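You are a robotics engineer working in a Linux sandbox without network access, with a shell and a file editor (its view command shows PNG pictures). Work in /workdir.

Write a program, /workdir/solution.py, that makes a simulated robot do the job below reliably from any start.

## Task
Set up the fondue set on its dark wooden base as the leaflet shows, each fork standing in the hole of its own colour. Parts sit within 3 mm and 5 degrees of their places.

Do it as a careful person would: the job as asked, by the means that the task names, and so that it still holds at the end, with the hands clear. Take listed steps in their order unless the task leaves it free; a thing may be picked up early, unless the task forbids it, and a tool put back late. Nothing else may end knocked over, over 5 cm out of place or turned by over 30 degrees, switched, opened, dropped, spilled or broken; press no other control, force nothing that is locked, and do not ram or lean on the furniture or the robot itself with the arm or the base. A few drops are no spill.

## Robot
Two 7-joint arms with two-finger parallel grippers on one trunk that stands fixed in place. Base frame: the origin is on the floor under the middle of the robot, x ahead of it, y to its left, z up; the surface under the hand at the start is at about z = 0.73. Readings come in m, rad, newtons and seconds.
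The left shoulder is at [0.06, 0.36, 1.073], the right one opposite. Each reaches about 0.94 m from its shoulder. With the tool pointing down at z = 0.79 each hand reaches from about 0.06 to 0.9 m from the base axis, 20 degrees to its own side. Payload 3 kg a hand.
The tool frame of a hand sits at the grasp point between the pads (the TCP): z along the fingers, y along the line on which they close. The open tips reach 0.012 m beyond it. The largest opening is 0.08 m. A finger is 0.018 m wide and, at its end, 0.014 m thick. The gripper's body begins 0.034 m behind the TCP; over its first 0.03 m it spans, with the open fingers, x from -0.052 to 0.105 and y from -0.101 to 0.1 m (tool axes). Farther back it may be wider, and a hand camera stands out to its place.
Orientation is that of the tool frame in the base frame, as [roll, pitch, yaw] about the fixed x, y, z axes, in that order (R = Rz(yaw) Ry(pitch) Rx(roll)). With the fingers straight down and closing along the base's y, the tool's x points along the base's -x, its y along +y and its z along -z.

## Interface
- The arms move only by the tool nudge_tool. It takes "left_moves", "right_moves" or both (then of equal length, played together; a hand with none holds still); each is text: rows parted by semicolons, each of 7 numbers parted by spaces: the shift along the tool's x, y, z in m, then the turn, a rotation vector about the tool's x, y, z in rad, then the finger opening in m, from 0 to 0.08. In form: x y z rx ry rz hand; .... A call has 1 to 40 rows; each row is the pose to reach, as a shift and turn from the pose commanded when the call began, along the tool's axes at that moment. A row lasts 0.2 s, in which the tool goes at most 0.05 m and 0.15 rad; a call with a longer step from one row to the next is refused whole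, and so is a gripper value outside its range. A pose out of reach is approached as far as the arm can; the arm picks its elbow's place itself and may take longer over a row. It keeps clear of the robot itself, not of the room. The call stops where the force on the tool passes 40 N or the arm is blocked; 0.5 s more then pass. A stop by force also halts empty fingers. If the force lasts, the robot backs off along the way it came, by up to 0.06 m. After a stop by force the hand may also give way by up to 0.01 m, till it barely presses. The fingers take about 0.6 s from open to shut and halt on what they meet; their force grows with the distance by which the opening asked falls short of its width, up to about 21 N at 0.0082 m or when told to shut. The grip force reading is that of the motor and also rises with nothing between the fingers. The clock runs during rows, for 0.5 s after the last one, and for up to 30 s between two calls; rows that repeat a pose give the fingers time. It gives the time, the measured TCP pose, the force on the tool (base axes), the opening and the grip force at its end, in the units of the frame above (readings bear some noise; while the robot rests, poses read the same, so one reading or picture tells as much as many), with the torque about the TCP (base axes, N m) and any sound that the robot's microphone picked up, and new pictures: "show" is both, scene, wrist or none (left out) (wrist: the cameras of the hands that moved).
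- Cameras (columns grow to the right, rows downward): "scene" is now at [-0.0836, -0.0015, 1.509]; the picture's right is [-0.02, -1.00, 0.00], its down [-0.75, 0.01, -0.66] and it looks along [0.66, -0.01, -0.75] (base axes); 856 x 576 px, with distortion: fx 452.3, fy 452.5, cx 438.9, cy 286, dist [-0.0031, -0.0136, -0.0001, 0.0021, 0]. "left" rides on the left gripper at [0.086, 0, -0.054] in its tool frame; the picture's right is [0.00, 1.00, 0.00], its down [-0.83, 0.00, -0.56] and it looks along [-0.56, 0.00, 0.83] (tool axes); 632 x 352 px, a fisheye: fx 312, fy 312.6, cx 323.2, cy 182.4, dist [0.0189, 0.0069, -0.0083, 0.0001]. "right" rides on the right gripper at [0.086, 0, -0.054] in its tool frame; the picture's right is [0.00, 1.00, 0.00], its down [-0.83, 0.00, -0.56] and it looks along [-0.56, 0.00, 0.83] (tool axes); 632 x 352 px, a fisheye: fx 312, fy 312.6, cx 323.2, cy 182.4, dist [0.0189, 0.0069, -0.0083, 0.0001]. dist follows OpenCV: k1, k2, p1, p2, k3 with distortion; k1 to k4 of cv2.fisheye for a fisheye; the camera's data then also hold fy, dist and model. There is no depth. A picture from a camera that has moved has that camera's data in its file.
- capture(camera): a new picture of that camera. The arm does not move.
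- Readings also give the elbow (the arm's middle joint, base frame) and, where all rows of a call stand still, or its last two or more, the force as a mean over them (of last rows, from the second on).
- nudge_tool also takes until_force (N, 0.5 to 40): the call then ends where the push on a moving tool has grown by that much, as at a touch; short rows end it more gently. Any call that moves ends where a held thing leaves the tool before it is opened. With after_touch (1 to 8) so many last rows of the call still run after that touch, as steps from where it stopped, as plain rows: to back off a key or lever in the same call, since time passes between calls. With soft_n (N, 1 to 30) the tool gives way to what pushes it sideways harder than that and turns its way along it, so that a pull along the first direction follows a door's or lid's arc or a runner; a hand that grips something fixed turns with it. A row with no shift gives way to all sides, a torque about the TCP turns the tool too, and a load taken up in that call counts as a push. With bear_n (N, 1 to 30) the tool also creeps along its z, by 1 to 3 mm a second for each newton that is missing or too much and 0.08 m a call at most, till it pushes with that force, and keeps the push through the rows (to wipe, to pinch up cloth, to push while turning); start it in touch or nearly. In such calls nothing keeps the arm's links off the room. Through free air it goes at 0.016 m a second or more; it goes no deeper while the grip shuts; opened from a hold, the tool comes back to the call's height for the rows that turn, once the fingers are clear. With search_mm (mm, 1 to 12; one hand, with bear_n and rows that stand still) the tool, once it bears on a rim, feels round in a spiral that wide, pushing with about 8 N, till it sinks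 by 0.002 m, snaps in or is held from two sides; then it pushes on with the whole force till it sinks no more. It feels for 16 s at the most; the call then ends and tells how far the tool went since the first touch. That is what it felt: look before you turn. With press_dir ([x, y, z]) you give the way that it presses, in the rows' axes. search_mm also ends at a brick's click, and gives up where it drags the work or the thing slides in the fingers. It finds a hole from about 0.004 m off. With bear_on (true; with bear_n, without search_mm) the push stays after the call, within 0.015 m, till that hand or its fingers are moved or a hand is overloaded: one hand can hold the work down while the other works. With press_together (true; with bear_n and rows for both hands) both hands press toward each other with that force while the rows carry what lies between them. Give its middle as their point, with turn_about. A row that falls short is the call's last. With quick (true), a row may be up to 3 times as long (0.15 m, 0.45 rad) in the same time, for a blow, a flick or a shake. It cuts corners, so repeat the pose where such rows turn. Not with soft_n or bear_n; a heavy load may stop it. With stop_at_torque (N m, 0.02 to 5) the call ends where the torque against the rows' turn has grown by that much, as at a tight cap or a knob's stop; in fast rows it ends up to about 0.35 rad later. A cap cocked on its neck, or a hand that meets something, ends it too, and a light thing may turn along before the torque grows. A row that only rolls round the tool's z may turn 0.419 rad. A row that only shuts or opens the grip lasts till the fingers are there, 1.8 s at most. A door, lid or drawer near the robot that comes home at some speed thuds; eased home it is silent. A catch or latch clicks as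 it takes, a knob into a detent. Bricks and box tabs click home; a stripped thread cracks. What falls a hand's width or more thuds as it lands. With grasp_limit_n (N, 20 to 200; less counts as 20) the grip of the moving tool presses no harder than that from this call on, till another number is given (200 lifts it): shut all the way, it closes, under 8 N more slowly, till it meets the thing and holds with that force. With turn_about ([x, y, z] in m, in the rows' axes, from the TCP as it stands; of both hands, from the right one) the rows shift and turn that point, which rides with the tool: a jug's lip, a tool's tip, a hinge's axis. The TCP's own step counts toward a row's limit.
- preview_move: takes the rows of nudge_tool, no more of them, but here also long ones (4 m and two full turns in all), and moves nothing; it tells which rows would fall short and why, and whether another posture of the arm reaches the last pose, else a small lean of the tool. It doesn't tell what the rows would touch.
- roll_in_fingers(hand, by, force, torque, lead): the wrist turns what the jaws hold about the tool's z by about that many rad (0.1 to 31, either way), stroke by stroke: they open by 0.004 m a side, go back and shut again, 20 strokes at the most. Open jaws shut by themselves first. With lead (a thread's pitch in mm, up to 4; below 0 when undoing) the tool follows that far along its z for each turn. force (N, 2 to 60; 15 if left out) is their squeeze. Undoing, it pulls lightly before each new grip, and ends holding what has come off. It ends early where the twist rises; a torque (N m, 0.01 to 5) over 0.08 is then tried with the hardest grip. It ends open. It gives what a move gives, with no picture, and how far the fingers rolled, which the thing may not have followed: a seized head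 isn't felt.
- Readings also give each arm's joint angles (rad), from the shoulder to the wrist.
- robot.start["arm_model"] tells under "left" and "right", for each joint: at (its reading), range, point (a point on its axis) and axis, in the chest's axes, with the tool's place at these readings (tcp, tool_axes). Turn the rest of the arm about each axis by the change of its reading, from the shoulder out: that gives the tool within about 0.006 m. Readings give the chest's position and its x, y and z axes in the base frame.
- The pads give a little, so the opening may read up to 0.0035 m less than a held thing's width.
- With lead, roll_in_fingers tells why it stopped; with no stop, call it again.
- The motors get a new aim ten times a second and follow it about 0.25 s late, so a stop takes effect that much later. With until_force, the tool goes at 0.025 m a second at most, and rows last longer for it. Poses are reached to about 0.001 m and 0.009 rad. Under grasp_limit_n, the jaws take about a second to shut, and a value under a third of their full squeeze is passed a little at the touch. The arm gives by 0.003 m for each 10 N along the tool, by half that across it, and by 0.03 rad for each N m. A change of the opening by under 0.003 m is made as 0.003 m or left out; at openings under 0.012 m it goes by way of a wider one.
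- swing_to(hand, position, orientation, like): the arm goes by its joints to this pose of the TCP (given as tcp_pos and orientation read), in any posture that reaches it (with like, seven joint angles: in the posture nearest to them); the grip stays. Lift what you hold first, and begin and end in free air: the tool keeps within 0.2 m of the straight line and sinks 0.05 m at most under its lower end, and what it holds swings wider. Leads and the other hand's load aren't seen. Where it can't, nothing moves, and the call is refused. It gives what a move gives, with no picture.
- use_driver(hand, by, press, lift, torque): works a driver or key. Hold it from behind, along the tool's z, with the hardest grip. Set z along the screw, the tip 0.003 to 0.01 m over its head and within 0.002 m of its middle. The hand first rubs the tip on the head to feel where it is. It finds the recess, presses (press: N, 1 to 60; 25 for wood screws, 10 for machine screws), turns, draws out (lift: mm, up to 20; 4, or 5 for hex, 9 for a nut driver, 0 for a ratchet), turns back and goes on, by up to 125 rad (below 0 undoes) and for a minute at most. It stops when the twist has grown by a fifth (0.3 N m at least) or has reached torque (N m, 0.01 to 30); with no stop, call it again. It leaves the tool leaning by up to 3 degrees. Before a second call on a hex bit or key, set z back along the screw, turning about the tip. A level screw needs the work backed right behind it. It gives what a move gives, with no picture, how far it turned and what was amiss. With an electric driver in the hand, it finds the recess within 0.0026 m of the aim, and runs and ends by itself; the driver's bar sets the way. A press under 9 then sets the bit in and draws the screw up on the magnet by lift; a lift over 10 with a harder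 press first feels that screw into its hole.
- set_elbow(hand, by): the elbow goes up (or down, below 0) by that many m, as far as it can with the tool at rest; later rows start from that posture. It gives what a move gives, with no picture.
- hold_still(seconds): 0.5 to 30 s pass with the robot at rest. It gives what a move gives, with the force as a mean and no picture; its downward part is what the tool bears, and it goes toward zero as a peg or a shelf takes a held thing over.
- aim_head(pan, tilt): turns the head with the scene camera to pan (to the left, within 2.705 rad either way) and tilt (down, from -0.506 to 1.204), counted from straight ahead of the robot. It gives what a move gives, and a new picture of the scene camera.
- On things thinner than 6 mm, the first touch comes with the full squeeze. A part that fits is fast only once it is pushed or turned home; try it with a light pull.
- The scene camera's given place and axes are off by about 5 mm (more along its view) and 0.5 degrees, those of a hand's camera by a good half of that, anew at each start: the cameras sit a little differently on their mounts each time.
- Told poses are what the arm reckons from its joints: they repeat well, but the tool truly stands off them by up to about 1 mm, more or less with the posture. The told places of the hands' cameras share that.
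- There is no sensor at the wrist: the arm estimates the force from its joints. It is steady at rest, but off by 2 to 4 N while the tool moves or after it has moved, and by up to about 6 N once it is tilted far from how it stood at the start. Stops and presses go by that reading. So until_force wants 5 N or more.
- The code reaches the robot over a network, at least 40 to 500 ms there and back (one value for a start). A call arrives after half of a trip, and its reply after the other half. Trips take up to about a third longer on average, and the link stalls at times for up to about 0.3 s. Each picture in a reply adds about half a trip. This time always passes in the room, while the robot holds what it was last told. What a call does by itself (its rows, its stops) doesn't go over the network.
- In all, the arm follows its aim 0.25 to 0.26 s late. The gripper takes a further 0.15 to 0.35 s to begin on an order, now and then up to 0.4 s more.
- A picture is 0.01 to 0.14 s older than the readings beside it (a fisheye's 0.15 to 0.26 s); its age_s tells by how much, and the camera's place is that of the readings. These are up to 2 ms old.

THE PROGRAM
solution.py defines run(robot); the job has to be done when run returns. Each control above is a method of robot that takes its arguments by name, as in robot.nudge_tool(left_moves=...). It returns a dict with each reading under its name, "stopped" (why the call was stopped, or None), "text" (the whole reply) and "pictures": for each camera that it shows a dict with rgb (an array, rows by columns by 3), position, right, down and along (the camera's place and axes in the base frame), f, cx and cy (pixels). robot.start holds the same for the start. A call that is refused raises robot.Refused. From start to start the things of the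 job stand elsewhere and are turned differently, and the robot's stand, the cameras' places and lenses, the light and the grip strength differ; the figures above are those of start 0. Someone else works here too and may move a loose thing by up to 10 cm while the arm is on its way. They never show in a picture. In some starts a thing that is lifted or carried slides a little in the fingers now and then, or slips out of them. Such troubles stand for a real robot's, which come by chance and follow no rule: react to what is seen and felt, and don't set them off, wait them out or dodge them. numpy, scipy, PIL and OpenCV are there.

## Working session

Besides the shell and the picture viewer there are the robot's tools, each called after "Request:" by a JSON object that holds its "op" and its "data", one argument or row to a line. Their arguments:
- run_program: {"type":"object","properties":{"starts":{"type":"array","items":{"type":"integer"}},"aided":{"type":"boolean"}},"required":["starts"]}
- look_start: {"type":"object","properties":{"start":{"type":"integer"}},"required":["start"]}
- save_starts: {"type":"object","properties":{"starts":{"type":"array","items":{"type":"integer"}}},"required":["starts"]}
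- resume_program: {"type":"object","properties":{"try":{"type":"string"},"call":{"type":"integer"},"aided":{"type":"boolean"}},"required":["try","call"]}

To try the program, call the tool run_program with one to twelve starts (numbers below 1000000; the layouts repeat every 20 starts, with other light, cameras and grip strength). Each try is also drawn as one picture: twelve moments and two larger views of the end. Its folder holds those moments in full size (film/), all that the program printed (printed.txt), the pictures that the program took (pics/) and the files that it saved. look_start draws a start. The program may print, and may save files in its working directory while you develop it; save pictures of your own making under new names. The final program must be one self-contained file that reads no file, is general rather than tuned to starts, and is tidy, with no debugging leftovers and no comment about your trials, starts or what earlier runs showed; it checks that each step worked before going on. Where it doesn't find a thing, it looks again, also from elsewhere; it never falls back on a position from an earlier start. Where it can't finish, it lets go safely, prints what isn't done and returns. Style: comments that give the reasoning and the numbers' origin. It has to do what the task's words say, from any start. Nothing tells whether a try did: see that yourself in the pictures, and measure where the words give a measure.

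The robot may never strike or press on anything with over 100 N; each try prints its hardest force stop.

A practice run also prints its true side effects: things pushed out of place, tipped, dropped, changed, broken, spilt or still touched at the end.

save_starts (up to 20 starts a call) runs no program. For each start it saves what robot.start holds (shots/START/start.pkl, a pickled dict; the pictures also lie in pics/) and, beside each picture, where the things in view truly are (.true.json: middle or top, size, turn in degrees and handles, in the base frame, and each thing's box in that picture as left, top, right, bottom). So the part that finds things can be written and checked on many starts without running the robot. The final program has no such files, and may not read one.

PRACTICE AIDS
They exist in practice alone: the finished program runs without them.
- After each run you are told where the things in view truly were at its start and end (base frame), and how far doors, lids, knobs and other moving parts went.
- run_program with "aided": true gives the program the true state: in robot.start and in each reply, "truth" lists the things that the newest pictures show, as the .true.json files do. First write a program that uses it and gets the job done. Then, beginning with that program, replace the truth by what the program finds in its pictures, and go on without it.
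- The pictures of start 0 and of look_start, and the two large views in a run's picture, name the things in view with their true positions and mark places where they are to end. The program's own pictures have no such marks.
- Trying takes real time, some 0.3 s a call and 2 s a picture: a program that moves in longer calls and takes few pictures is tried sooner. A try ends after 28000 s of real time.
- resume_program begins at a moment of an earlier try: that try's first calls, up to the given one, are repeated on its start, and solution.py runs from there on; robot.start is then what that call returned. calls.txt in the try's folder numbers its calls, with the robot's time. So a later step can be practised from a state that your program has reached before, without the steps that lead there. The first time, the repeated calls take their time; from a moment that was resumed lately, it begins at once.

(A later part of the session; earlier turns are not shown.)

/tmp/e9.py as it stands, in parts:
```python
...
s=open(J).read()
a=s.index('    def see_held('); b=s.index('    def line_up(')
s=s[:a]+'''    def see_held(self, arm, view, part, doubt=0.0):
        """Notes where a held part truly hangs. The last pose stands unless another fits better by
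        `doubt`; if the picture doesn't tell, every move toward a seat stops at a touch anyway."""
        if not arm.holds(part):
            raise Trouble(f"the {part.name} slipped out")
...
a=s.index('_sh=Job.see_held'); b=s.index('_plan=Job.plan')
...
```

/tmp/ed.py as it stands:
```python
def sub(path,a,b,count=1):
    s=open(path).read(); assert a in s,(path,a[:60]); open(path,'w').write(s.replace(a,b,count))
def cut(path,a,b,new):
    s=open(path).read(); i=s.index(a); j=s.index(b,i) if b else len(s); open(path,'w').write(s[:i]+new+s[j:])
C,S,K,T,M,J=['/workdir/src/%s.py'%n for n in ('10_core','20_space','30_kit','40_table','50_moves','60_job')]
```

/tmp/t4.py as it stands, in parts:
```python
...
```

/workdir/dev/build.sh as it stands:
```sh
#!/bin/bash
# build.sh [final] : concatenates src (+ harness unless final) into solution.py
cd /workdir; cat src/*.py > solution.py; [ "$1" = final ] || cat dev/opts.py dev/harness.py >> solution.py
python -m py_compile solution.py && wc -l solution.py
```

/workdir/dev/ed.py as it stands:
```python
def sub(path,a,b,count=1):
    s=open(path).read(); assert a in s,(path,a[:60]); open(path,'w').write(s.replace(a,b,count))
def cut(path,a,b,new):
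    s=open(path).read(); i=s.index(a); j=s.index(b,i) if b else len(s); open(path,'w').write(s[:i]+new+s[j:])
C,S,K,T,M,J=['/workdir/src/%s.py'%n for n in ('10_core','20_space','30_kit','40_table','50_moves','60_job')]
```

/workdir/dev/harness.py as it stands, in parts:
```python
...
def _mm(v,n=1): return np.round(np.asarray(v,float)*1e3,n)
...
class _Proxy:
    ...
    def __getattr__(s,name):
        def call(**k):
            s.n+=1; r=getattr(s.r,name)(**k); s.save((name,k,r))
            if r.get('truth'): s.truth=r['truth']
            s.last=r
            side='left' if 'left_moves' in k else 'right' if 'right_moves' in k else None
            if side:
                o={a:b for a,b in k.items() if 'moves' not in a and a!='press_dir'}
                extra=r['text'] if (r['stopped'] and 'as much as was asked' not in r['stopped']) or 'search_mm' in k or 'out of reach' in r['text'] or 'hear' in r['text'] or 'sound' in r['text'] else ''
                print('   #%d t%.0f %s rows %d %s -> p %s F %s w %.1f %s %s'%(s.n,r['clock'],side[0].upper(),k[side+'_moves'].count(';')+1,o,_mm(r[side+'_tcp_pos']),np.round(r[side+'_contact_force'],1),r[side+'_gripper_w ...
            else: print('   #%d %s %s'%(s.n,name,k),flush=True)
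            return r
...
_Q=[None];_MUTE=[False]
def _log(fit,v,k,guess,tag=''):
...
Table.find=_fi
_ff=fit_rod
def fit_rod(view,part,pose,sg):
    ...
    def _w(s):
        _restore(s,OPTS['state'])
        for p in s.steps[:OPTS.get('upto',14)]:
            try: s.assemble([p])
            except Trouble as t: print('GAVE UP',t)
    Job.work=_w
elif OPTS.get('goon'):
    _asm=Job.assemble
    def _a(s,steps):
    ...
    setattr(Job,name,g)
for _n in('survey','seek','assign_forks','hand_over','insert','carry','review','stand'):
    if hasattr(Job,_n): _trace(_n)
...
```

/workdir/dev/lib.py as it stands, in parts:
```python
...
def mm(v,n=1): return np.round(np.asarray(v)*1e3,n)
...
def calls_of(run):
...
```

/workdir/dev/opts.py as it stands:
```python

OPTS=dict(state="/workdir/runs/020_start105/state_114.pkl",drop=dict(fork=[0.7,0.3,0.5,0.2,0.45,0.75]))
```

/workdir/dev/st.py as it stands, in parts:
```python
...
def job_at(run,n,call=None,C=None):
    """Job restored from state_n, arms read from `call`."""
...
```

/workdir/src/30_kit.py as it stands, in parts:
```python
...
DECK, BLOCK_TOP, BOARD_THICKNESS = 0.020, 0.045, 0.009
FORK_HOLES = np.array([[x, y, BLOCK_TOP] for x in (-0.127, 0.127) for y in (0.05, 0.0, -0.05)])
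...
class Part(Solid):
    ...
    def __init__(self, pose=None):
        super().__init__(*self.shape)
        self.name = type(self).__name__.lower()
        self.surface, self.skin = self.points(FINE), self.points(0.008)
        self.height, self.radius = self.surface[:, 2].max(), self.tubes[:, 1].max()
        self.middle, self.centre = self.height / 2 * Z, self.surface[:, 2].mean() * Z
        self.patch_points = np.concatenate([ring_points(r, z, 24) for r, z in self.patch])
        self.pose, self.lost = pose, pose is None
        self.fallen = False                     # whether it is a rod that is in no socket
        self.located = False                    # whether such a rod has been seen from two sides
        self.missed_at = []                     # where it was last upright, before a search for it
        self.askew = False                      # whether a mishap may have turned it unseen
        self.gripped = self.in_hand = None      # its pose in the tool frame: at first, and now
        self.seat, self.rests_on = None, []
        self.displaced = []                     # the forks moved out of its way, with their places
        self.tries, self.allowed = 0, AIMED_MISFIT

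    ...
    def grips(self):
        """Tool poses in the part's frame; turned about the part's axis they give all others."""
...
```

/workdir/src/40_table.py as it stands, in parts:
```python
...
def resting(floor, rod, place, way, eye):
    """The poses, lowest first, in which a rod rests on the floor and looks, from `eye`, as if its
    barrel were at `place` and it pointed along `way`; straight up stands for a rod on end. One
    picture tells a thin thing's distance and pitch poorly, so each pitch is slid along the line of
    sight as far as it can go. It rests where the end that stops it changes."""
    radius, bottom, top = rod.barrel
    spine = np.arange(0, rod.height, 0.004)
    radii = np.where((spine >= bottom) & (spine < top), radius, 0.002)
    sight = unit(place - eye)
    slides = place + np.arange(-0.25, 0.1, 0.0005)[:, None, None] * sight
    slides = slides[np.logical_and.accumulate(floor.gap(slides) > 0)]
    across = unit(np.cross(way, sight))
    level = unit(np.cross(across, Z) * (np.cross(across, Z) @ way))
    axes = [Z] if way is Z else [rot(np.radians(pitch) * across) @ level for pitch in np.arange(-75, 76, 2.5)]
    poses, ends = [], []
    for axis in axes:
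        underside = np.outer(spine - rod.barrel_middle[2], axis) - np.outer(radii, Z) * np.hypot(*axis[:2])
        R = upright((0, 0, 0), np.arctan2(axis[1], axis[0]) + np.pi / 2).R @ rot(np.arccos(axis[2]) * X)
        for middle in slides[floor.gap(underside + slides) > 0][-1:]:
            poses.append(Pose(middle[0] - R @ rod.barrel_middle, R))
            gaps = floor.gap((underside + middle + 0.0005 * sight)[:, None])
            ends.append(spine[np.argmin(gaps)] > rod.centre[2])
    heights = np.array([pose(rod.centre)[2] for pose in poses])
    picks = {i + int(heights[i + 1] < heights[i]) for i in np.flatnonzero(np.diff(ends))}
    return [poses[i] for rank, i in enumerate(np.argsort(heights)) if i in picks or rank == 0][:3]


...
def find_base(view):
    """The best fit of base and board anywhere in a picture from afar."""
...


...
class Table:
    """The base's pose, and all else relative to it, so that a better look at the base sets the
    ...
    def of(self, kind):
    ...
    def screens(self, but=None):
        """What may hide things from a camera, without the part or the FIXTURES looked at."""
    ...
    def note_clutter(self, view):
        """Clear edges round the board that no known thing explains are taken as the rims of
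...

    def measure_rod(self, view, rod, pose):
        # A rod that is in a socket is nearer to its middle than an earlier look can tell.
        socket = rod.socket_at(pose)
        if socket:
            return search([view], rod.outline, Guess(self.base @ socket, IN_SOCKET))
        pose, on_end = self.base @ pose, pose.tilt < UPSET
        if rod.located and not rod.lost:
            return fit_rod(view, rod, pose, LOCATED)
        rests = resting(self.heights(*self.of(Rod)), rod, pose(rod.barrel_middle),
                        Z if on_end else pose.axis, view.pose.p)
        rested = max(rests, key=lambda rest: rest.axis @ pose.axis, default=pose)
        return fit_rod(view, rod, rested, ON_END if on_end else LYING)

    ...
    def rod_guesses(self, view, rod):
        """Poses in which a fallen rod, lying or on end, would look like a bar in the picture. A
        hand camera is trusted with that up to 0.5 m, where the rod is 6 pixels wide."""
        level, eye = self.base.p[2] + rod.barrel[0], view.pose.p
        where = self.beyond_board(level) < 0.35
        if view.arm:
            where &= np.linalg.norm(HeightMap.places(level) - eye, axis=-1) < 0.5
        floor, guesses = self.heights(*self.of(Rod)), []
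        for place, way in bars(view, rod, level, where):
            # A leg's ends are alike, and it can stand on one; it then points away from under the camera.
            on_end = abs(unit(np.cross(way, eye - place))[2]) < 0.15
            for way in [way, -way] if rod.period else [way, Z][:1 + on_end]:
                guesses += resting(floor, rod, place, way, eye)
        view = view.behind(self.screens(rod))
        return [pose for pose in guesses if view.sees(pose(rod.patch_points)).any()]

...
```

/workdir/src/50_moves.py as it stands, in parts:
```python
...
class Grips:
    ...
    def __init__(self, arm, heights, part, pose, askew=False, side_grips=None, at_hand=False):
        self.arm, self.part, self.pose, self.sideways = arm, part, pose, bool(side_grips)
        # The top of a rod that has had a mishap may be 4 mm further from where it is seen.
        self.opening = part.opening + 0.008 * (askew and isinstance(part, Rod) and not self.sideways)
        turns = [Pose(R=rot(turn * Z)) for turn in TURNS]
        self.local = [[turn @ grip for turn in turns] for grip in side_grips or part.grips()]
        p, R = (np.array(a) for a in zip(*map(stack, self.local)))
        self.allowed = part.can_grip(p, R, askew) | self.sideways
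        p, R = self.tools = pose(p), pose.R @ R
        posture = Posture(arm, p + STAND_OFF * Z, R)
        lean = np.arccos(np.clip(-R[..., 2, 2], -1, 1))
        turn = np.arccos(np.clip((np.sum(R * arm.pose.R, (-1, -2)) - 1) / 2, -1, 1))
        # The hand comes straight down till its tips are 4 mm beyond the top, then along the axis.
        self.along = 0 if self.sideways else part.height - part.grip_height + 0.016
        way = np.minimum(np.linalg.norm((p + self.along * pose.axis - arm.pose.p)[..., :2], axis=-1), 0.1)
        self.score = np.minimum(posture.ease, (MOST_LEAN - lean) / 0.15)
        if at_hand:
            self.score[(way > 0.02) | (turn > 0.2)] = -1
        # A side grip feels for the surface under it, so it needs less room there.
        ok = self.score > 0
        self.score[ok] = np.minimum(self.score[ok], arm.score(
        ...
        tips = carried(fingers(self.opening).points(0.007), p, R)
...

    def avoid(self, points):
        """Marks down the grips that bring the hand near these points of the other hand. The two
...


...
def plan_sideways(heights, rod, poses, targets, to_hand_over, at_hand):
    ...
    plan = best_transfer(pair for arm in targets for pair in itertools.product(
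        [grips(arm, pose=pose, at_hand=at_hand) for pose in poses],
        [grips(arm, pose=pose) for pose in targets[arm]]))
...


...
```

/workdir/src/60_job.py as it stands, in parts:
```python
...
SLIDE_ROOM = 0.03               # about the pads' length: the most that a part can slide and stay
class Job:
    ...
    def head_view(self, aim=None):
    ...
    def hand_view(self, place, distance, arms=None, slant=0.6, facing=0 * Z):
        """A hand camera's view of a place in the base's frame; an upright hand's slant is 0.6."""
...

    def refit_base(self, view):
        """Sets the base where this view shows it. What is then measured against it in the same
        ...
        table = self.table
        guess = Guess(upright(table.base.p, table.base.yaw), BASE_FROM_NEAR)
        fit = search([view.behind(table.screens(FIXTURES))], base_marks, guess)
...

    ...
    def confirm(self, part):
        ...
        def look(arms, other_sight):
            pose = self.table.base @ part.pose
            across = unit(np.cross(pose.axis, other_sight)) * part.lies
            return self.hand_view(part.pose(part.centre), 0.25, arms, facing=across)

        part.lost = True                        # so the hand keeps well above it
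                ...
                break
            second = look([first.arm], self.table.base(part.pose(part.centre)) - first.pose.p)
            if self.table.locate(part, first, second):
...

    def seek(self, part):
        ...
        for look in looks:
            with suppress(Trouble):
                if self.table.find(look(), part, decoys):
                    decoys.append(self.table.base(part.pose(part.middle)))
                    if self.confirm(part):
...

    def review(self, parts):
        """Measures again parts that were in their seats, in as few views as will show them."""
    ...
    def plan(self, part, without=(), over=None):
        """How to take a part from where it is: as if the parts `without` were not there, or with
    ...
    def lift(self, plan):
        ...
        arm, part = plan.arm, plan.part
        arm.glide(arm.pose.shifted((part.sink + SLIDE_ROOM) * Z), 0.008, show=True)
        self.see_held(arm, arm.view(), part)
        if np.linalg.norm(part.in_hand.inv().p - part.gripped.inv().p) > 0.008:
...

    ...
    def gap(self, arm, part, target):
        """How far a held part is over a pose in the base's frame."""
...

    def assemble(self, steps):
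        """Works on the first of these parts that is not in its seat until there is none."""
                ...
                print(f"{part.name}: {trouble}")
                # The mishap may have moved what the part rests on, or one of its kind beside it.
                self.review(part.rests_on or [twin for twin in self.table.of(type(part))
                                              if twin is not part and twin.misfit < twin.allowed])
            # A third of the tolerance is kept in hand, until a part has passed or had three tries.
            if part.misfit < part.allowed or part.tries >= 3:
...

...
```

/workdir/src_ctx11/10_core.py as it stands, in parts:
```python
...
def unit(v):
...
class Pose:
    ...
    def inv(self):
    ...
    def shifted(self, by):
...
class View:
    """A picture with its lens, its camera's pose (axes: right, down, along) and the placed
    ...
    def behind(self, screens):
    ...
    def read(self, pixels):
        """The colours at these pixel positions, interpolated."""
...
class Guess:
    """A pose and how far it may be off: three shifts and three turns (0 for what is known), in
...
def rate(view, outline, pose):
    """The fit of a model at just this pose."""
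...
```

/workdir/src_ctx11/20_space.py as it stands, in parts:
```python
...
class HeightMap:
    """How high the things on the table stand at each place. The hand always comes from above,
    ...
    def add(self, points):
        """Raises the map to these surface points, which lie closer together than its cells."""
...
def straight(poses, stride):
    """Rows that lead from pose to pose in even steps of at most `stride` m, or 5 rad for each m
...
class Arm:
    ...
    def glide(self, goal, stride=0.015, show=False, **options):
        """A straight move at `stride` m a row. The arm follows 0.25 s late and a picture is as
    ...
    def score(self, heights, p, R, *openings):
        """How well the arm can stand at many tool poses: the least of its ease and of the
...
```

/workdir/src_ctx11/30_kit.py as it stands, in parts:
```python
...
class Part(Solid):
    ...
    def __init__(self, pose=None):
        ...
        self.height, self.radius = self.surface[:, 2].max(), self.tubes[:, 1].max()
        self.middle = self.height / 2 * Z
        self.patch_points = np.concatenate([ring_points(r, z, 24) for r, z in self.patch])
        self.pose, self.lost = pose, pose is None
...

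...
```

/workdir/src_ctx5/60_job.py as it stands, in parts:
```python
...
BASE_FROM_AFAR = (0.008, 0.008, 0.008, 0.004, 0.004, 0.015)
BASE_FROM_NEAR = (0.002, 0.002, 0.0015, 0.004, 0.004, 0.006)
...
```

```bash
cd /workdir && cat > /tmp/e4.py <<'EOF'
exec(open('/workdir/dev/ed.py').read())
sub(K,'''        self.middle, self.centre = self.height / 2 * Z, self.surface[:, 2].mean() * Z
''','''        self.middle = self.height / 2 * Z
''')
sub(T,'''    sight = unit(place - eye)
    slides''','''    sight, centre = unit(place - eye), rod.surface.mean(0)
    slides''')
sub(T,'rod.centre[2]','centre[2]'); sub(T,'pose(rod.centre)','pose(centre)')
sub(J,'''            pose = self.table.base @ part.pose
            across = unit(np.cross(pose.axis, other_sight)) * part.lies
            return self.hand_view(part.pose(part.centre), 0.25, arms, facing=across)
''','''            across = unit(np.cross((base @ part.pose).axis, other_sight)) * part.lies
            return self.hand_view(part.pose(spot), 0.25, arms, facing=across)

        base, spot = self.table.base, part.barrel_middle if part.lies else part.middle''')
sub(J,'''self.table.base(part.pose(part.centre)) - first.pose.p)''','''base(part.pose(spot)) - first.pose.p)''')
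sub(J,'''if part.lies else part.middle
        part.lost''','''if part.lies else part.middle
        part.lost''')
sub(M,'''    def avoid(self, points):''','''    def level(self):
        """Leaves the grips whose fingers, on their way down, pass on either side of a rod."""
        self.score[np.abs(self.tools[1][..., 2, 1]) > 0.27 * np.sin(self.pose.tilt)] = -1
        return self

    def avoid(self, points):''')
sub(M,'''[grips(arm, pose=pose, at_hand=at_hand) for pose in poses]''','''[grips(arm, pose=pose, at_hand=at_hand).level() for pose in poses]''')
# draw out
sub(T,'''    def measure_rod(self, view, rod, pose):''','''    def way_out(self, arm, rod):
        """The least shift along the ground that draws a rod, just gripped, from under other parts
        and has room for the hand; none if there is no such shift."""
        heights, roofs, pose = self.heights(), HeightMap(0), arm.pose @ rod.in_hand
        for part in self.of((Ring, Pot, Collar)):
            roofs.add(self.base(part.pose(part.surface)))
        ways = []
        for end in (1, -1):
            shifts = np.outer(np.arange(0, 0.16, 0.005), end * unit(pose.axis * (1, 1, 0))) + 0.003 * Z
            room = arm.score(heights, arm.pose.p + shifts, np.tile(arm.pose.R, (len(shifts), 1, 1)), arm.width)
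            out = roofs.gap(pose(rod.skin) + shifts[:, None], 0.005) > -0.005
            ways += list(shifts[np.logical_and.accumulate(room > 0) & out])
        return min(ways, key=np.linalg.norm, default=0 * Z)

    def measure_rod(self, view, rod, pose):''')
sub(J,'''        arm.glide(arm.pose.shifted((part.sink + SLIDE_ROOM) * Z), 0.008, show=True)
        self.see_held''','''        start = arm.pose.shifted(self.table.way_out(arm, part) if plan.sideways else 0)
        goal = start.shifted((part.sink + SLIDE_ROOM) * Z)
        arm.run(straight([arm.pose, start, goal], 0.008) + [goal] * 2, show=True)
        self.see_held''')
# the board may have been dragged
sub(J,'''    def refit_base(self, view):''','''    def check_board(self):
        """The board lies loose, so a collision may have dragged it, with all that is on it."""
        table, view = self.table, self.head_view()
        fit, bar = find_base(view), rate(view, base_outline, table.base).support + 0.15
        moved = np.linalg.norm(fit.pose(FORK_HOLES) - table.base(FORK_HOLES), axis=1).max()
        if moved > 0.006 and fit.support > max(bar, 0.4):
            table.leaflet, table.base = fit.pose.inv() @ table.base @ table.leaflet, fit.pose
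            table.note_clutter(view)
            self.refit_base(self.hand_view(BLOCK_TOP * Z, 0.3), BASE_FROM_AFAR)

    def refit_base(self, view, sigma=BASE_FROM_NEAR):''')
sub(J,'''table.base.yaw), BASE_FROM_NEAR)''','''table.base.yaw), sigma)''')
EOF
python /tmp/e4.py; sed -n '/    def confirm/,/    def seek/p' src/60_job.py; python /tmp/t4.py | tail -1; cat > /tmp/t5.py <<'EOF'
exec(open('/workdir/dev/st.py').read())
run='021_start105'; C=calls_of(run); job,_=job_at(run,0,0,C); T=job.table
for i,c in enumerate(C):
    if 'scene' in c[2]['pictures'] and c[0]=='capture':
        v=View(c[2]['pictures']['scene']); v.pose=v.pose@job.head_error; f=find_base(v)
        b=[t for t in c[2].get('truth',[]) if 'base' in t['name']]
        print(i,'%.2f old %.2f'%(f.support,rate(v,base_outline,T.base).support),mm(f.pose.p),'%.1f'%np.degrees(f.pose.yaw),[(mm(t['centre']),t['yaw']) for t in b])
EOF
python /tmp/t5.py; grep -h "over 40\|passe\|blocked\|force" runs/021_start105/log.txt | cut -c1-330 | head -3
```

```text
    def confirm(self, part):
        """Takes a close look at a part seen from afar, where one thing can pass for another. One
        picture tells a thin thing's distance poorly, so a lying rod is seen from two sides."""
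        def look(arms, other_sight):
            across = unit(np.cross((base @ part.pose).axis, other_sight)) * part.lies
            return self.hand_view(part.pose(spot), 0.25, arms, facing=across)

        base, spot = self.table.base, part.barrel_middle if part.lies else part.middle
        part.lost = True                        # so the hand keeps well above it
        for _ in range(3):
            first = look(self.arms, Z)
            if not (self.inspect(first, part) and part.lies):
                break
            second = look([first.arm], base(part.pose(spot)) - first.pose.p)
            if self.table.locate(part, first, second):
                break
        return not part.lost

    def seek(self, part):
68 0.76 old 0.74 [ 677.3 -100.9  738.7] 89.9 []
103 0.77 old 0.74 [ 676.8 -100.9  738.9] 89.9 []
125 0.77 old 0.76 [ 676.9 -100.9  739. ] 89.8 []
237 0.74 old 0.73 [ 677.3 -100.8  738.8] 89.9 []
271 0.69 old 0.11 [726.8 -63.2 739.1] 83.5 []
280 0.70 old 0.12 [726.5 -63.1 739.1] 83.5 []
   #3 t423 R rows 18 {'until_force': 8} -> p [525.4 252.8 913.9] F [-3.4 -0.2  2.8] w 18.2 e13/0 
   #14 t483 R rows 20 {'until_force': 8} -> p [ 557.1 -199.6  758. ] F [-1.5  1.2  2.3] w 17.8 e21/0 
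   #21 t511 L rows 18 {'until_force': 8} -> p [ 520.4   51.3 1117. ] F [-0.8  0.9 -2. ] w 26.2 e10/0 Traceback (most recent call last):
  File "/tmp/t4.py", line 2, in <module>
    true=Pose(*F[64]['pose']); job,T,fork=setup(63); print(fork.centre, LEG.centre)
                                                           ^^^^^^^^^^^
AttributeError: 'Fork' object has no attribute 'centre'
```

```bash
cd /workdir && cat > /tmp/e5.py <<'EOF'
exec(open('/workdir/dev/ed.py').read())
cut(J,'''                # The mishap may have moved what''','''            # A third of the tolerance is kept in hand, until''','''                with suppress(Trouble):
                    self.take_care(part)
''')
sub(J,'''    def assemble(self, steps):''','''    def take_care(self, part):
        """A mishap may have moved the board, what the part rests on, or one of its kind."""
        self.check_board()
        twins = [twin for twin in self.table.of(type(part)) if twin.misfit < twin.allowed]
        self.review(part.rests_on or [twin for twin in twins if twin is not part])

    def assemble(self, steps):''')
H='/workdir/dev/harness.py'
sub(H,'''            s.n+=1; r=getattr''','''            if s.n>=OPTS.get('cap',520): raise RuntimeError('CAP')
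            s.n+=1; r=getattr''')
sub(H,'''            except Trouble as t: print('GAVE UP',t)
    Job.work=_w''','''            except Trouble as t:
                print('GAVE UP',t)
                if not OPTS.get('goon'): return
    Job.work=_w''')
sub(H,"'review','stand')","'review','stand','confirm','check_board')")
sub(H,'''_ff=fit_rod''','''_loc=Table.locate
def _lo(s,rod,a,b):
    _Q[0]=[]
    try: ok=_loc(s,rod,a,b)
    finally: _Q[0]=None
    v=b.behind(s.screens(rod)); p=s.base@rod.pose; n=[unit(np.cross(p.axis,p(rod.barrel_middle)-w.pose.p)) for w in (a,b)]
    _log(rate(v,rod.outline,p),v,rod,Guess(p,np.ones(6)),' LOCATE %s first %.2f dihedral %.0f'%(ok,rate(a.behind(s.screens(rod)),rod.outline,p).support,np.degrees(np.arccos(abs(n[0]@n[1])))))
    return ok
Table.locate=_lo
_wo=Table.way_out
def _w0(s,*a): r=_wo(s,*a); print('   way_out',_mm(r)); return r
Table.way_out=_w0
_ff=fit_rod''')
EOF
python /tmp/e5.py; sed -i 's/print(fork.centre, LEG.centre)/pass/' /tmp/t4.py; cat >> /tmp/t4.py <<'EOF'
arm=pl.arm; arm.pose=pl.tool; arm.width=.004; fork.pose=None; fork.in_hand=pl.tool.inv()@pl.source; print(mm(T.way_out(arm,fork)))
EOF
python /tmp/t4.py | tail -2; printf '\nOPTS=dict(state="/workdir/runs/020_start105/state_114.pkl",drop=dict(fork=[0.7,0.3,0.5,0.2,0.45,0.75]),cap=300)\n' > dev/opts.py; dev/build.sh
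```

```text
 1.0 0.11624899612866435 True False [ -0.   10.2 148. ] 75.00000000000004 48.80511988036485 6.634734392166138
[0. 0. 3.]
2529 solution.py
```

Request:
{"op": "resume_program", "data": {
  "try": "020_start105",
  "call": 114,
  "aided": true
}}

```text
start 105: the program ran to its end; ended at 698 s after 60 calls; force stops 0; side effects: none; picture: runs/022_start105/film.png
truly, at the start (base frame, m): burner cup middle [0.461, 0.082, 0.757], turned -79.0 degrees; burner crown middle [0.528, -0.088, 0.751], turned 3.0 degrees; stand leg middle [0.515, -0.15, 0.786], turned 90.0 degrees; stand leg middle [0.515, -0.195, 0.786], turned 90.0 degrees; stand leg middle [0.515, -0.24, 0.786], turned 90.0 degrees; pot ring middle [0.695, -0.43, 0.751], turned 90.0 degrees; cheese pot middle [0.716, 0.18, 0.779], turned 14.0 degrees; splash collar middle [0.537, -0.35, 0.751], turned 90.0 degrees; fondue fork middle [0.525, 0.253, 0.836], turned 90.0 degrees; fondue fork middle [0.525, 0.127, 0.836], turned 90.0 degrees; fondue fork middle [0.525, 0.295, 0.836], turned 90.0 degrees; fondue fork middle [0.525, 0.085, 0.836], turned 90.0 degrees; fondue fork middle [0.525, 0.211, 0.836], turned 90.0 degrees; fondue fork middle [0.525, 0.169, 0.836], turned 90.0 degrees; fondue base middle [0.677, -0.1, 0.761], turned 90.0 degrees; peg middle [0.355, 0.255, 0.738], turned -175.0 degrees
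truly, at the end (base frame, m): burner cup middle [0.676, -0.1, 0.767], turned -101.0 degrees; burner crown middle [0.677, -0.1, 0.79], turned 0.0 degrees; stand leg middle [0.706, -0.049, 0.794], turned 113.0 degrees; stand leg middle [0.706, -0.151, 0.794], turned 90.0 degrees; stand leg middle [0.618, -0.1, 0.794], turned 99.0 degrees; pot ring middle [0.677, -0.101, 0.833], turned -150.0 degrees; cheese pot middle [0.677, -0.1, 0.871], turned -90.0 degrees; splash collar middle [0.677, -0.101, 0.915], turned 105.0 degrees; fondue fork middle [0.727, -0.227, 0.846], turned 90.0 degrees; fondue fork middle [0.491, 0.003, 0.836], turned 90.0 degrees; fondue fork middle [0.525, 0.295, 0.836], turned 90.0 degrees; fondue fork middle [0.525, 0.085, 0.836], turned 90.0 degrees; fondue fork middle [0.525, 0.211, 0.836], turned 90.0 degrees; fondue fork middle [0.525, 0.169, 0.836], turned 90.0 degrees; peg tin middle [0.34, 0.11, 0.75], turned 90.0 degrees; peg middle [0.36, 0.2, 0.738], turned 174.0 degrees
avel
    self.park(self.other(arm))
    ~~~~~~~~~^^^^^^^^^^^^^^^^^
  File "solution.py", line 1818, in park
    heights = self.table.heights() if self.table else HeightMap(PARK[2] - 0.03)
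              ~~~~~~~~~~~~~~~~~~^^
  File "solution.py", line 1399, in heights
    for part in self.standing(*but) for pose in part.haunts])))
                                                ^^^^^^^^^^^
  File "solution.py", line 932, in haunts
    return [self.pose] * self.lost + self.missed_at * (self.lost or self.lies and not self.located)
                                     ~~~~~~~~~~~~~~~^~~~~~~~~~~~~~~~~~~~~~~~~~~~~~~~~~~~~~~~~~~~~~~
TypeError: can't multiply sequence by non-int of type 'numpy.bool'
 TROUBLES #8 practice drop, #48 practice drop misfits cu0.3 cr0.2 le0.2 le0.2 le0.2 ri0.3 po0.3 co0.2 fo0.3 fo99.0 fo177.5 fo70.8 fo80.1 fo58.8 []
```

```bash
cd /workdir && cat > /tmp/e6.py <<'EOF'
exec(open('/workdir/dev/ed.py').read())
sub(K,'''        return [self.pose] * self.lost + self.missed_at * (self.lost or self.lies and not self.located)''','''        if self.lost:
            return [self.pose, *self.missed_at]
        return self.missed_at if self.lies and not self.located else []''')
cut(T,'''            # A leg's ends are alike''','''        view = view.behind(self.screens(rod))
        return [pose for''','''            # A leg's ends are alike. A rod that stands on end points away from under the camera.
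            on_end = abs(unit(np.cross(way, eye - place))[2]) < 0.15
            for way in [way, -way][:1 + bool(rod.period)] + [Z] * int(on_end):
                guesses += resting(floor, rod, place, way, eye)
''')
EOF
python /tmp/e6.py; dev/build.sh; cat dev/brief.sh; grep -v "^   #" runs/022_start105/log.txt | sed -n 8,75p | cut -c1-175
```

```text
2531 solution.py
#!/bin/bash
# brief.sh RUN FROM TO: decisions only
awk -v a=$2 -v b=$3 '/^   #[0-9]+/{n=substr($1,2)+0} n>=a && n<=b {if ($0 ~ /^   #/) {if ($0 ~ /TOUCH|reach/) print} else print "#" n, $0}' /workdir/runs/$1/log.txt | grep -v "fit.* base sup\|REVIEW\|^#[0-9]* *$" | sed "s/'until_force': /uf/; s/'show': 'wrist'/pic/; s/  */ /g; s/ d \[[^]]*\]//; s/ best .* marks/ marks/; s/ merit [-0-9.]*//; s/ clock:.*//; s/vs truth//; s/fork //" | cut -c1-${4:-150}
PRACTICE DROP
      fit[2] fork sup 0.24 view 1.00 p [ 583.5 -200.7  739.2] d [33.1 22.6  0.3] tilt 0.1 yaw 90.0 loose marks 0.39/32 NOSHOW | vs truth [-44.3  -5.5  63.2] tilt 73.0 yaw 94.0
   find fork True 10s
      fit[3] fork sup 0.96 view 0.77 p [ 533.2 -196.6  758.7] d [0. 0. 0.] tilt 87.2 yaw 90.5 FOUND marks 1.00/32 | vs truth [ 2.  -0.7 -9.5] tilt 73.0 yaw 94.0
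fork: practice drop
CHECK_BOARD 
REVIEW 
CARRY fork
CONFIRM fork
      fit[4] fork sup 0.50 view 0.91 p [ 546.2 -209.1  762.6] d [10.3 -7.8 -1.6] tilt 88.6 yaw 104.8 loose marks 0.65/32 NOSHOW | vs truth [11.9 11.  -8.1] tilt 73.0 yaw 94.0
   find fork True 8s
      fit[5] fork sup 0.67 view 0.90 p [ 538.8 -194.   745.6] d [ 0. -0. -0.] tilt 75.2 yaw 93.4 FOUND marks 0.88/32 | vs truth [ 4.5  5.4 -2.6] tilt 73.0 yaw 94.0
      fit[6] fork sup 0.93 view 1.00 p [ 532.6 -195.2  744.8] d [-0. -0.  0.] tilt 72.7 yaw 91.2 LOCATE True first 0.56 dihedral 59 marks 1.00/32 | vs truth [-2.8 -0.9  0.7] t
   plan fork left score 0.67 merit -0.16 lean 9 HANDOVER grip [-1. 10. 25.] target [169. 158. 253.]
      fit[7] fork sup 0.84 view 0.94 p [ 536.1 -195.1  743.6] d [ 3.5  0.1 -1.2] tilt 72.9 yaw 91.2 loose marks 0.95/26 | vs truth [ 0.8 -0.6 -0.9] tilt 73.0 yaw 94.0
   plan fork left score 0.33 merit -0.47 lean 3 HANDOVER grip [ 0. 10. 10.] target [169. 158. 253.]
   GRASP fork left score 0.33 merit -0.47 lean 3 HANDOVER grip [ 0. 10. 10.] target [169. 158. 253.]
   way_out [0. 0. 3.]
      fit[8] fork sup 0.36 view 0.29 p [ 534.9 -195.1  811.8] d [0. 0. 0.] tilt 73.0 yaw 91.4 kept tcp [0.  6.2 9.5] best 0.67 [-0.3  0.2  1.1] marks 0.00/0 NOSHOW | vs truth 
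HAND_OVER 
      fit[9] fork sup 0.64 view 0.29 p [519.9  70.9 991. ] d [0.  1.1 1. ] tilt 45.3 yaw 7.7 held tcp [-0.1  4.8  9.5] best 0.67 [0. 0. 0.] marks 0.00/0 | vs truth [-1.5 -1.  
      fit[10] fork sup 0.74 view 0.84 p [520.2  69.4 989. ] d [ 0.3 -1.6 -2. ] tilt 44.6 yaw 7.7 loose marks 0.84/32 | vs truth [-1.3 -0.7 -1. ] tilt 44.0 yaw 16.0
      fit[11] fork sup 0.66 view 0.84 p [520.   69.2 988.9] d [-0.2 -0.2 -0. ] tilt 44.7 yaw 7.7 loose marks 0.81/32 | vs truth [-1.5 -1.1 -1.2] tilt 44.0 yaw 16.0
   GRASP fork right score 1.00 merit 0.72 lean 45 grip [ -0.   0. 175.] target [-127.  -50.   10.]
      fit[12] fork sup 0.88 view 0.98 p [ 520.7   68.3 1052.7] d [ 0.3 -1.1 -1.1] tilt 44.4 yaw 7.3 held tcp [  1.    0.  175.5] best 0.89 [0. 0. 0.] marks 0.74/30 | vs truth 
INSERT fork
      fit[13] fork sup 0.91 view 0.98 p [ 726.2 -229.3  814.6] d [-0.3 -0.5  0. ] tilt 0.9 yaw 89.8 held tcp [ -1.1  -0.  175.5] best 0.92 [0. 0. 0.] marks 0.92/30 | vs truth 
      fit[14] base sup 0.98 view 0.40 p [678.4 -99.8 739.1] d [1.1 1.2 0.3] tilt 0.0 yaw 89.8 
      fit[15] fork sup 0.90 view 0.98 p [ 727.7 -226.6  792.9] d [0. 0. 0.] tilt 0.2 yaw 89.8 kept tcp [ -1.1  -0.  175.5] best 0.94 [-0.1 -4.3  0.2] marks 0.95/30 | vs truth 
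      fit[16] base sup 0.99 view 0.39 p [678.4 -99.8 739.1] d [-0.  0. -0.] tilt 0.0 yaw 89.8 
      fit[17] fork sup 0.91 view 0.98 p [ 727.5 -226.6  788.3] d [ 0. -0.  0.] tilt 0.2 yaw 89.9 kept tcp [ -1.1  -0.  175.5] best 0.92 [-0.1 -2.9  0.1] marks 0.92/30 | vs tru
      fit[18] base sup 0.99 view 0.39 p [678.3 -99.8 739.1] d [-0.1 -0.1 -0. ] tilt 0.0 yaw 89.7 
      fit[19] base sup 0.98 view 0.39 p [678.5 -99.9 739.2] d [ 0.2 -0.1  0.1] tilt 0.0 yaw 89.7 
      fit[20] fork sup 0.72 view 0.72 p [ 727.1 -227.7  749.1] d [-0.8 -0.5 -0. ] tilt 0.2 yaw 89.7 marks 0.77/40 | vs truth [ 0.3 -0.9  0.1] tilt 0.0 yaw 90.0
   => fork off [-0.7  0.5 -0. ] tilt 0.2 yaw -0.0 misfit 0.3
CARRY fork
   plan fork right score 0.64 merit 0.75 lean 0 grip [  0.   0. 175.] target [-127.   -0.   10.]
      fit[21] fork sup 0.89 view 0.76 p [526.  125.7 739.1] d [-1.7 -2.1 -0.2] tilt 0.4 yaw 89.7 marks 1.00/44 | vs truth [ 0.4 -0.9  0.1] tilt 0.0 yaw 90.0
   plan fork right score 0.61 merit 0.78 lean 0 grip [ -0.  -0. 175.] target [-127.   -0.   10.]
   GRASP fork right score 0.61 merit 0.78 lean 0 grip [ -0.  -0. 175.] target [-127.   -0.   10.]
      fit[22] fork sup 0.91 view 1.00 p [525.2 124.8 803.8] d [-0.9 -0.5  0. ] tilt 0.6 yaw 89.8 held tcp [ -0.1  -0.8 175.4] best 0.92 [ 0. -0.  0.] marks 1.00/52 | vs truth 
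INSERT fork
PRACTICE DROP
      fit[23] fork sup 0.00 view 1.00 p [507.5 -35.4 739.2] d [0. 0. 0.] tilt 0.0 yaw 90.0 loose marks 0.00/32 NOSHOW | vs truth [ 16.5 -38.4   0.2] tilt 1.0 yaw 90.0
   find fork False 18s
fork: practice drop
CHECK_BOARD 
REVIEW 
      fit[24] base sup 0.93 view 0.43 p [ 678.  -100.9  738.6] d [-0.5 -1.  -0.6] tilt 0.0 yaw 89.7 
      fit[25] fork sup 0.99 view 0.72 p [ 726.6 -228.5  748.5] d [-0.7 -0.3 -0.1] tilt 0.1 yaw 89.6 marks 0.99/38 | vs truth [-0.5 -1.4 -0.5] tilt 0.0 yaw 90.0
CARRY fork
SEEK fork
   find fork True 5s
      fit[26] fork sup 0.74 view 0.71 p [488.9  -1.1 744.8] d [0. 0. 0.] tilt 90.2 yaw 147.2 FOUND marks 0.52/23 | vs truth [ 16.4  -4.6 -91.6] tilt 0.0 yaw 90.0
CONFIRM fork
      fit[27] fork sup 0.13 view 0.96 p [504.   12.9 755.7] d [-2.1  6.4 -0.5] tilt 93.3 yaw 150.9 loose marks 0.11/32 NOSHOW | vs truth [ 26.2  12.5 -85.8] tilt 0.0 yaw 90.0
   find fork True 6s
      fit[28] fork sup 0.59 view 0.99 p [445.6 -27.8 745.6] d [-0. -0.  0.] tilt 40.0 yaw -40.4 FOUND marks 0.83/31 | vs truth [-96.  -67.3 -16.1] tilt 1.0 yaw 90.0
      fit[29] fork sup 0.97 view 0.83 p [488.9   3.9 737.3] d [-0. -0. -0.] tilt 1.3 yaw -40.1 LOCATE True first 0.83 dihedral 66 marks 0.95/32 | vs truth [-0.3 -0.3 -1.7] til
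   plan fork right score 1.00 merit 1.11 lean 1 grip [  0.   0. 175.] target [-127.    0.   10.]
Traceback (most recent call last):
  File "solution.py", line 2525, in run
    try: _run(_P)
         ~~~~^^^^
  File "solution.py", line 2330, in run
    job.work()
    ~~~~~~~~^^
  File "solution.py", line 2482, in _w
```

Request:
{"op": "resume_program", "data": {
  "try": "020_start105",
  "call": 114,
  "aided": true
}}

```text
start 105: the program ran to its end; ended at 1405 s after 269 calls; force stops 0; side effects: none; picture: runs/023_start105/film.png
truly, at the start (base frame, m): burner cup middle [0.461, 0.082, 0.757], turned -79.0 degrees; burner crown middle [0.528, -0.088, 0.751], turned 3.0 degrees; stand leg middle [0.515, -0.15, 0.786], turned 90.0 degrees; stand leg middle [0.515, -0.195, 0.786], turned 90.0 degrees; stand leg middle [0.515, -0.24, 0.786], turned 90.0 degrees; pot ring middle [0.695, -0.43, 0.751], turned 90.0 degrees; cheese pot middle [0.716, 0.18, 0.779], turned 14.0 degrees; splash collar middle [0.537, -0.35, 0.751], turned 90.0 degrees; fondue fork middle [0.525, 0.253, 0.836], turned 90.0 degrees; fondue fork middle [0.525, 0.127, 0.836], turned 90.0 degrees; fondue fork middle [0.525, 0.295, 0.836], turned 90.0 degrees; fondue fork middle [0.525, 0.085, 0.836], turned 90.0 degrees; fondue fork middle [0.525, 0.211, 0.836], turned 90.0 degrees; fondue fork middle [0.525, 0.169, 0.836], turned 90.0 degrees; fondue base middle [0.677, -0.1, 0.761], turned 90.0 degrees; peg middle [0.355, 0.255, 0.738], turned -175.0 degrees
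truly, at the end (base frame, m): burner cup middle [0.676, -0.1, 0.767], turned -101.0 degrees; burner crown middle [0.677, -0.1, 0.79], turned 0.0 degrees; stand leg middle [0.706, -0.049, 0.794], turned 113.0 degrees; stand leg middle [0.706, -0.152, 0.794], turned 90.0 degrees; stand leg middle [0.618, -0.1, 0.794], turned 99.0 degrees; pot ring middle [0.677, -0.101, 0.833], turned -150.0 degrees; cheese pot middle [0.677, -0.1, 0.871], turned -90.0 degrees; splash collar middle [0.677, -0.101, 0.915], turned 105.0 degrees; fondue fork middle [0.727, -0.227, 0.846], turned -90.0 degrees; fondue fork middle [0.677, -0.227, 0.846], turned -90.0 degrees; fondue fork middle [0.627, -0.227, 0.846], turned 90.0 degrees; fondue fork middle [0.727, 0.027, 0.846], turned -90.0 degrees; fondue fork middle [0.677, 0.027, 0.846], turned -90.0 degrees; fondue fork middle [0.627, 0.027, 0.846], turned -90.0 degrees; teal t-shirt middle [0.418, 0.578, 0.752], its own corners (two of the hem, then the upper outer ends) [[0.376, 0.598, 0.731], [0.411, 0.564, 0.752], [0.334, 0.645, 0.733], [0.386, 0.504, 0.731]], the middle of its top edge [0.518, 0.656, 0.734], 24% lying open
 TROUBLES #8 practice drop, #46 practice drop, #86 practice drop, #123 no grip on the fork has room and reach, #128 no grip on the fork has room and reach, #154 practice drop, #194 practice drop, #233 practice drop misfits cu0.3 cr0.2 le0.2 le0.2 le0.2 ri0.3 po0.3 co0.2 fo0.3 fo0.2 fo0.2 fo0.2 fo0.2 fo0.3 []
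```

```bash
cd /workdir && dev/brief.sh 023_start105 46 62 150 | grep -v "held tcp\|kept tcp"; echo ...; dev/brief.sh 023_start105 86 146 150 | grep -v "held tcp\|kept tcp"; tail -1 runs/023_start105/log.txt
```

```text
#46 PRACTICE DROP
#48 fit[28] sup 0.90 view 1.00 p [549.7 9.3 739.3] tilt 0.9 yaw 90.0 loose marks 0.83/32 |  [ 1. -0.3 0.3] tilt 1.0 yaw 90.0
#48 fork: practice drop
#48 CHECK_BOARD 
#51 fit[30] sup 0.92 view 0.72 p [ 726.4 -228.1 748.6] tilt 0.1 yaw 89.6 marks 0.97/38 |  [-0.4 -1.1 -0.4] tilt 0.0 yaw -90.0
#51 CARRY fork
#51 plan right score 1.00 lean 1 grip [ 0. -0. 175.] target [-127. 0. 10.]
#53 fit[31] sup 0.93 view 1.00 p [550.4 9. 738.8] tilt 1.1 yaw 90.0 loose marks 0.97/32 |  [ 1.5 -0.3 -0.3] tilt 1.0 yaw 90.0
#53 plan right score 1.00 lean 1 grip [ 0. -0. 175.] target [-127. 0. 10.]
#53 GRASP right score 1.00 lean 1 grip [ 0. -0. 175.] target [-127. 0. 10.]
#56 INSERT fork
 #62 t643 R rows 32 {uf6} -> p [ 678.6 -228.7 924.1] F [-2.2 0.3 1.8] w 8.0 TOUCH e9/0 
...
#86 PRACTICE DROP
#88 fit[58] sup 0.12 view 1.00 p [510.2 -91.6 739.1] tilt 0.0 yaw 90.0 loose marks 0.44/32 NOSHOW |  [ -14.9 -176.6 0.1] tilt 0.0 yaw 90.0
#88 find False 4s
#88 fork: practice drop
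#88 CHECK_BOARD 
#91 fit[60] sup 0.89 view 0.72 p [ 677.9 -227.9 748.4] tilt 0.2 yaw 89.7 marks 0.90/38 |  [ 0.8 -0.5 -0.6] tilt 0.0 yaw -90.0
#91 fit[62] sup 0.98 view 0.71 p [ 726.1 -228.4 748.3] tilt 0.2 yaw 89.7 marks 0.97/38 |  [-0.5 -1.2 -0.7] tilt 0.0 yaw -90.0
#91 CARRY fork
#91 SEEK fork
#92 find True 4s
#92 fit[63] sup 0.61 view 1.00 p [547.3 -25.9 744.4] tilt 91.4 yaw 170.2 FOUND marks 0.72/32 |  [-0.2 -1.3 -3. ] tilt 90.0 yaw -10.0
#92 CONFIRM fork
#93 fit[64] sup 0.84 view 0.80 p [547.4 -26.1 744.3] tilt 91.2 yaw 169.4 loose marks 0.92/13 |  [ 1.2 -1.8 -2.8] tilt 90.0 yaw -10.0
#95 fit[65] sup 0.69 view 1.00 p [546.9 -26.1 744.5] tilt 90.4 yaw 170.3 LOCATE True first 0.84 dihedral 84 marks 1.00/32 |  [-0.7 -1.5 -1.2] tilt 90.
#95 plan right score 0.42 lean 0 HANDOVER grip [-0. 8. 55.] target [ 32. 158. 253.]
#97 fit[66] sup 0.94 view 1.00 p [548. -24.5 743.6] tilt 90.5 yaw 170.0 loose marks 0.91/32 |  [ 0.8 0. -2.3] tilt 90.0 yaw -10.0
#97 plan right score 0.33 lean 1 HANDOVER grip [-0. 8. 55.] target [ 32. 158. 253.]
#97 GRASP right score 0.33 lean 1 HANDOVER grip [-0. 8. 55.] target [ 32. 158. 253.]
 #98 t777 R rows 20 {uf8} -> p [557.5 29.6 750.9] F [-2.4 0.7 0.4] w 17.8 TOUCH e22/-1 
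#100 way_out [0. 0. 3.]
#101 HAND_OVER 
#104 fit[69] sup 0.81 view 0.80 p [518.8 -68. 990.7] tilt 43.0 yaw -179.9 loose marks 0.91/32 |  [ 0. -0.9 -0.4] tilt 43.0 yaw 58.0
#105 fit[70] sup 0.56 view 0.70 p [518.4 -68.9 991.2] tilt 43.6 yaw -179.8 loose marks 0.83/32 |  [-0.6 -1. -0.5] tilt 43.0 yaw 58.0
#105 GRASP left score 1.00 lean 44 grip [ 0. 0. 175.] target [227. 152. 0.]
#110 INSERT fork
 #117 t842 L rows 32 {uf6} -> p [525. 126.4 912.7] F [-0.2 0.7 -0.3] w 8.4 TOUCH e26/-1 
#120 fit[82] sup 0.67 view 0.72 p [524.1 127.1 739.4] tilt 0.1 yaw -180.0 marks 0.73/32 |  [-1. -0.1 0.4] tilt 0.0 yaw -26.0
#120 => off [353.6 102.1 -10. ] tilt 0.1 yaw 90.0 misfit 122.71
#120 CARRY fork
#120 plan right score 0.33 lean 15 grip [ -0. 0. 175.] target [-127. 50. 10.]
#123 fit[83] sup 0.95 view 0.72 p [524.4 126.5 739.3] tilt 0.1 yaw -180.0 marks 1.00/32 |  [-0.4 -0.6 0.3] tilt 0.0 yaw -26.0
#123 plan right score -1.00 lean 30 grip [ -0. 0. 175.] target [-127. 50. 10.]
#123 plan left score -1.00 lean 30 grip [ -0. 0. 175.] target [-127. 50. 10.]
#123 fork: no grip on the has room and reach
#123 CHECK_BOARD 
#126 fit[85] sup 0.83 view 0.72 p [ 677.8 -228.3 749. ] tilt 0.3 yaw 89.7 marks 0.89/38 |  [ 0.7 -0.8 0. ] tilt 0.0 yaw -90.0
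#126 fit[87] sup 0.97 view 0.72 p [ 725.9 -228.4 748.7] tilt 0.2 yaw 89.6 marks 0.97/38 |  [-0.9 -1.2 -0.3] tilt 0.0 yaw -90.0
#126 CARRY fork
#126 SEEK fork
#127 find True 3s
#127 fit[88] sup 1.00 view 0.72 p [525.9 126.1 738.4] tilt 0.3 yaw 179.7 FOUND marks 1.00/32 |  [ 0.4 -1.1 -0.7] tilt 0.0 yaw -26.0
#127 CONFIRM fork
#128 fit[89] sup 1.00 view 0.72 p [525.2 126. 738.2] tilt 0.5 yaw 179.7 marks 1.00/32 |  [-0.4 -1.5 -0.8] tilt 0.0 yaw -26.0
#128 plan left score -1.00 lean 30 grip [ 0. -0. 175.] target [-127. 50. 10.]
#128 fork: no grip on the has room and reach
#128 CHECK_BOARD 
#131 fit[91] sup 0.90 view 0.73 p [ 679.1 -228. 748.5] tilt 0.5 yaw 89.6 marks 0.87/38 |  [ 1.3 -0.6 -0.5] tilt 0.0 yaw -90.0
#131 fit[93] sup 0.98 view 0.72 p [ 726.6 -228.4 748.3] tilt 0.2 yaw 89.6 marks 0.96/38 |  [-0.2 -1.2 -0.7] tilt 0.0 yaw -90.0
#131 CARRY fork
#131 SEEK fork
#132 find True 3s
#132 fit[94] sup 1.00 view 0.72 p [525.6 126.4 737.8] tilt 0.4 yaw 179.7 FOUND marks 1.00/32 |  [ 0. -1. -1.2] tilt 0.0 yaw -26.0
#132 CONFIRM fork
#133 fit[95] sup 1.00 view 0.72 p [525.7 126.6 737.7] tilt 0.3 yaw 179.7 marks 1.00/32 |  [ 0.2 -0.7 -1.3] tilt 0.0 yaw -26.0
#133 plan right score 0.33 lean 0 grip [ 0. 0. 175.] target [-127. 50. 10.]
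#134 fit[96] sup 1.00 view 0.72 p [525.4 126.4 737.9] tilt 0.5 yaw 179.7 marks 1.00/32 |  [-0.3 -0.4 -1.1] tilt 0.0 yaw -26.0
#134 plan right score 0.33 lean 0 grip [ 0. 0. 175.] target [-127. 50. 10.]
#134 GRASP right score 0.33 lean 0 grip [ 0. 0. 175.] target [-127. 50. 10.]
#137 INSERT fork
 #143 t952 R rows 32 {uf6} -> p [ 627.4 -230. 923.6] F [-2.3 0.6 0.9] w 2.8 TOUCH e59/-6 
#146 fit[109] sup 0.71 view 0.73 p [ 628.6 -226.3 749.2] tilt 0.2 yaw -90.2 marks 0.84/44 |  [1.3 0.8 0.2] tilt 0.0 yaw 90.0
#146 => off [ 0.6 -0.2 0. ] tilt 0.2 yaw -180.0 misfit 0.21
#146 CARRY fork
#146 plan left score 1.00 lean 0 grip [ -0. -0. 175.] target [127. -50. 10.]
END calls 269 real 1279 s cpu 112 s
```

```bash
cd /workdir && sed -i 's/self.opening = part.opening + 0.008 \* (askew and isinstance(part, Rod) and not self.sideways)/self.opening = part.opening + 0.008 * (askew and part.fallen and not self.sideways)/; s/# The top of a rod that has had a mishap may be 4 mm further from where it is seen./# The top of a rod that is in no socket may be 4 mm further from where it is seen./' src/50_moves.py && for d in runs/01[0-9]_* runs/020*; do f=$d/log.txt; [ -f $f ] || f=$d/printed.txt; awk -v r=$(basename $d) '/^CARRY|^MOVE|^PICK/{part=$2} /^INSERT/{ph="ins"} /^CARRY/{ph="lift"} /^HAND_OVER/{ph="ho"} /left the tool/ && /^   #/{print r, part, ph, $1,$2,$4,$5, prev, "->", substr($0,index($0,"-> p")+5,22)} /^   #.* rows /{prev=substr($0,index($0,"-> p")+5,22)}' $f; done; ls -d runs/01[0-9]_* | wc -l; grep -h "left the tool" runs/018*/log.txt | head -1 | cut -c1-420
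```

```text
22
cup: stopped in row 5 (right hand): the held thing left the tool; the commanded pose is now the measured oneawk: fatal: cannot open file `runs/012_start4/printed.txt' for reading: No such file or directory
```

```bash
cd /workdir && for d in runs/01[0-9]_* runs/020*; do f=$d/log.txt; [ -f $f ] || f=$d/printed.txt; [ -f $f ] && awk -v r=$(basename $d) '/^INSERT/{ph="ins"} /^CARRY/{ph="lift"} /^HAND_OVER/{ph="ho"} /left the tool/ && !/^   #/{print r, ph, substr($0,1,32), last, "from", prev} /^   #.* rows /{prev=cur; cur=substr($0,index($0,"-> p")+5,22); last=$1" rows "$5" "cur}' $f; done
```

```text
011_start1 lift ring: stopped in row 4 (right ha #76 rows 10 [ 803.  -522.7  850.5] from [ 803.2 -522.6  780.1]
011_start1 lift fork: stopped in row 6 (right ha #194 rows 10 [ 575.   194.6 1027.6] from [575.1 194.4 957.3] F 
011_start1 lift TROUBLES ['#74 stopped in row 4  #195 rows 34 [ 419.5 -620.6 1118.9] from [ 575.   194.6 1027.6]
014_start1 ins fork: stopped in row 9 (right ha #121 rows 10 [ 547.2   57.6 1138.5] from [ 547.5   57.3 1068.8]
014_start4 lift leg: stopped in row 7 (left hand #112 rows 10 [735.9 143.9 912.5] F  from [736.5 143.7 843.1] F 
014_start4 ins fork: stopped in row 11 (right h #234 rows 9 [ 532.1  -90.  1058.6] from [532.  -89.9 988.9] F 
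016_start1 lift cup: stopped in row 6 (right han #22 rows 9 [483.1 173.5 869.1] F  from [483.2 173.9 799.5] F 
018_start110 ins cup: stopped in row 5 (right han #23 rows 9 [628.9 -72.7 897.6] F  from [628.9 -73.2 827.3] F 
018_start112 lift cup: stopped in row 8 (right han #22 rows 9 [466.  210.1 877.4] F  from [466.1 209.8 807.4] F 
018_start112 ins fork: stopped in row 3 (left han #179 rows 9 [ 601.6 -124.6 1056.7] from [ 601.2 -123.6  987.2]
019_start115 lift cup: stopped in row 8 (right han #22 rows 9 [481.   31.9 870.4] F  from [481.   31.7 801. ] F 
019_start115 ins fork: stopped in row 15 (right h #361 rows 10 [ 530.   -21.5 1053.2] from [530.3 -21.1 983.7] F 
019_start115 ins fork: stopped in row 4 (left han #452 rows 10 [ 544.6   31.9 1196.6] from [ 544.6   32.1 1126.8]
```

```bash
cd /workdir && printf '\nOPTS=dict(goon=True,only=list(range(8)),drop=dict(cup=[.55],crown=[.6],leg=[.3,.6,.8],ring=[.5],pot=[.5],collar=[.55]),cap=380)\n' > dev/opts.py; dev/build.sh
```

```text
2531 solution.py
```

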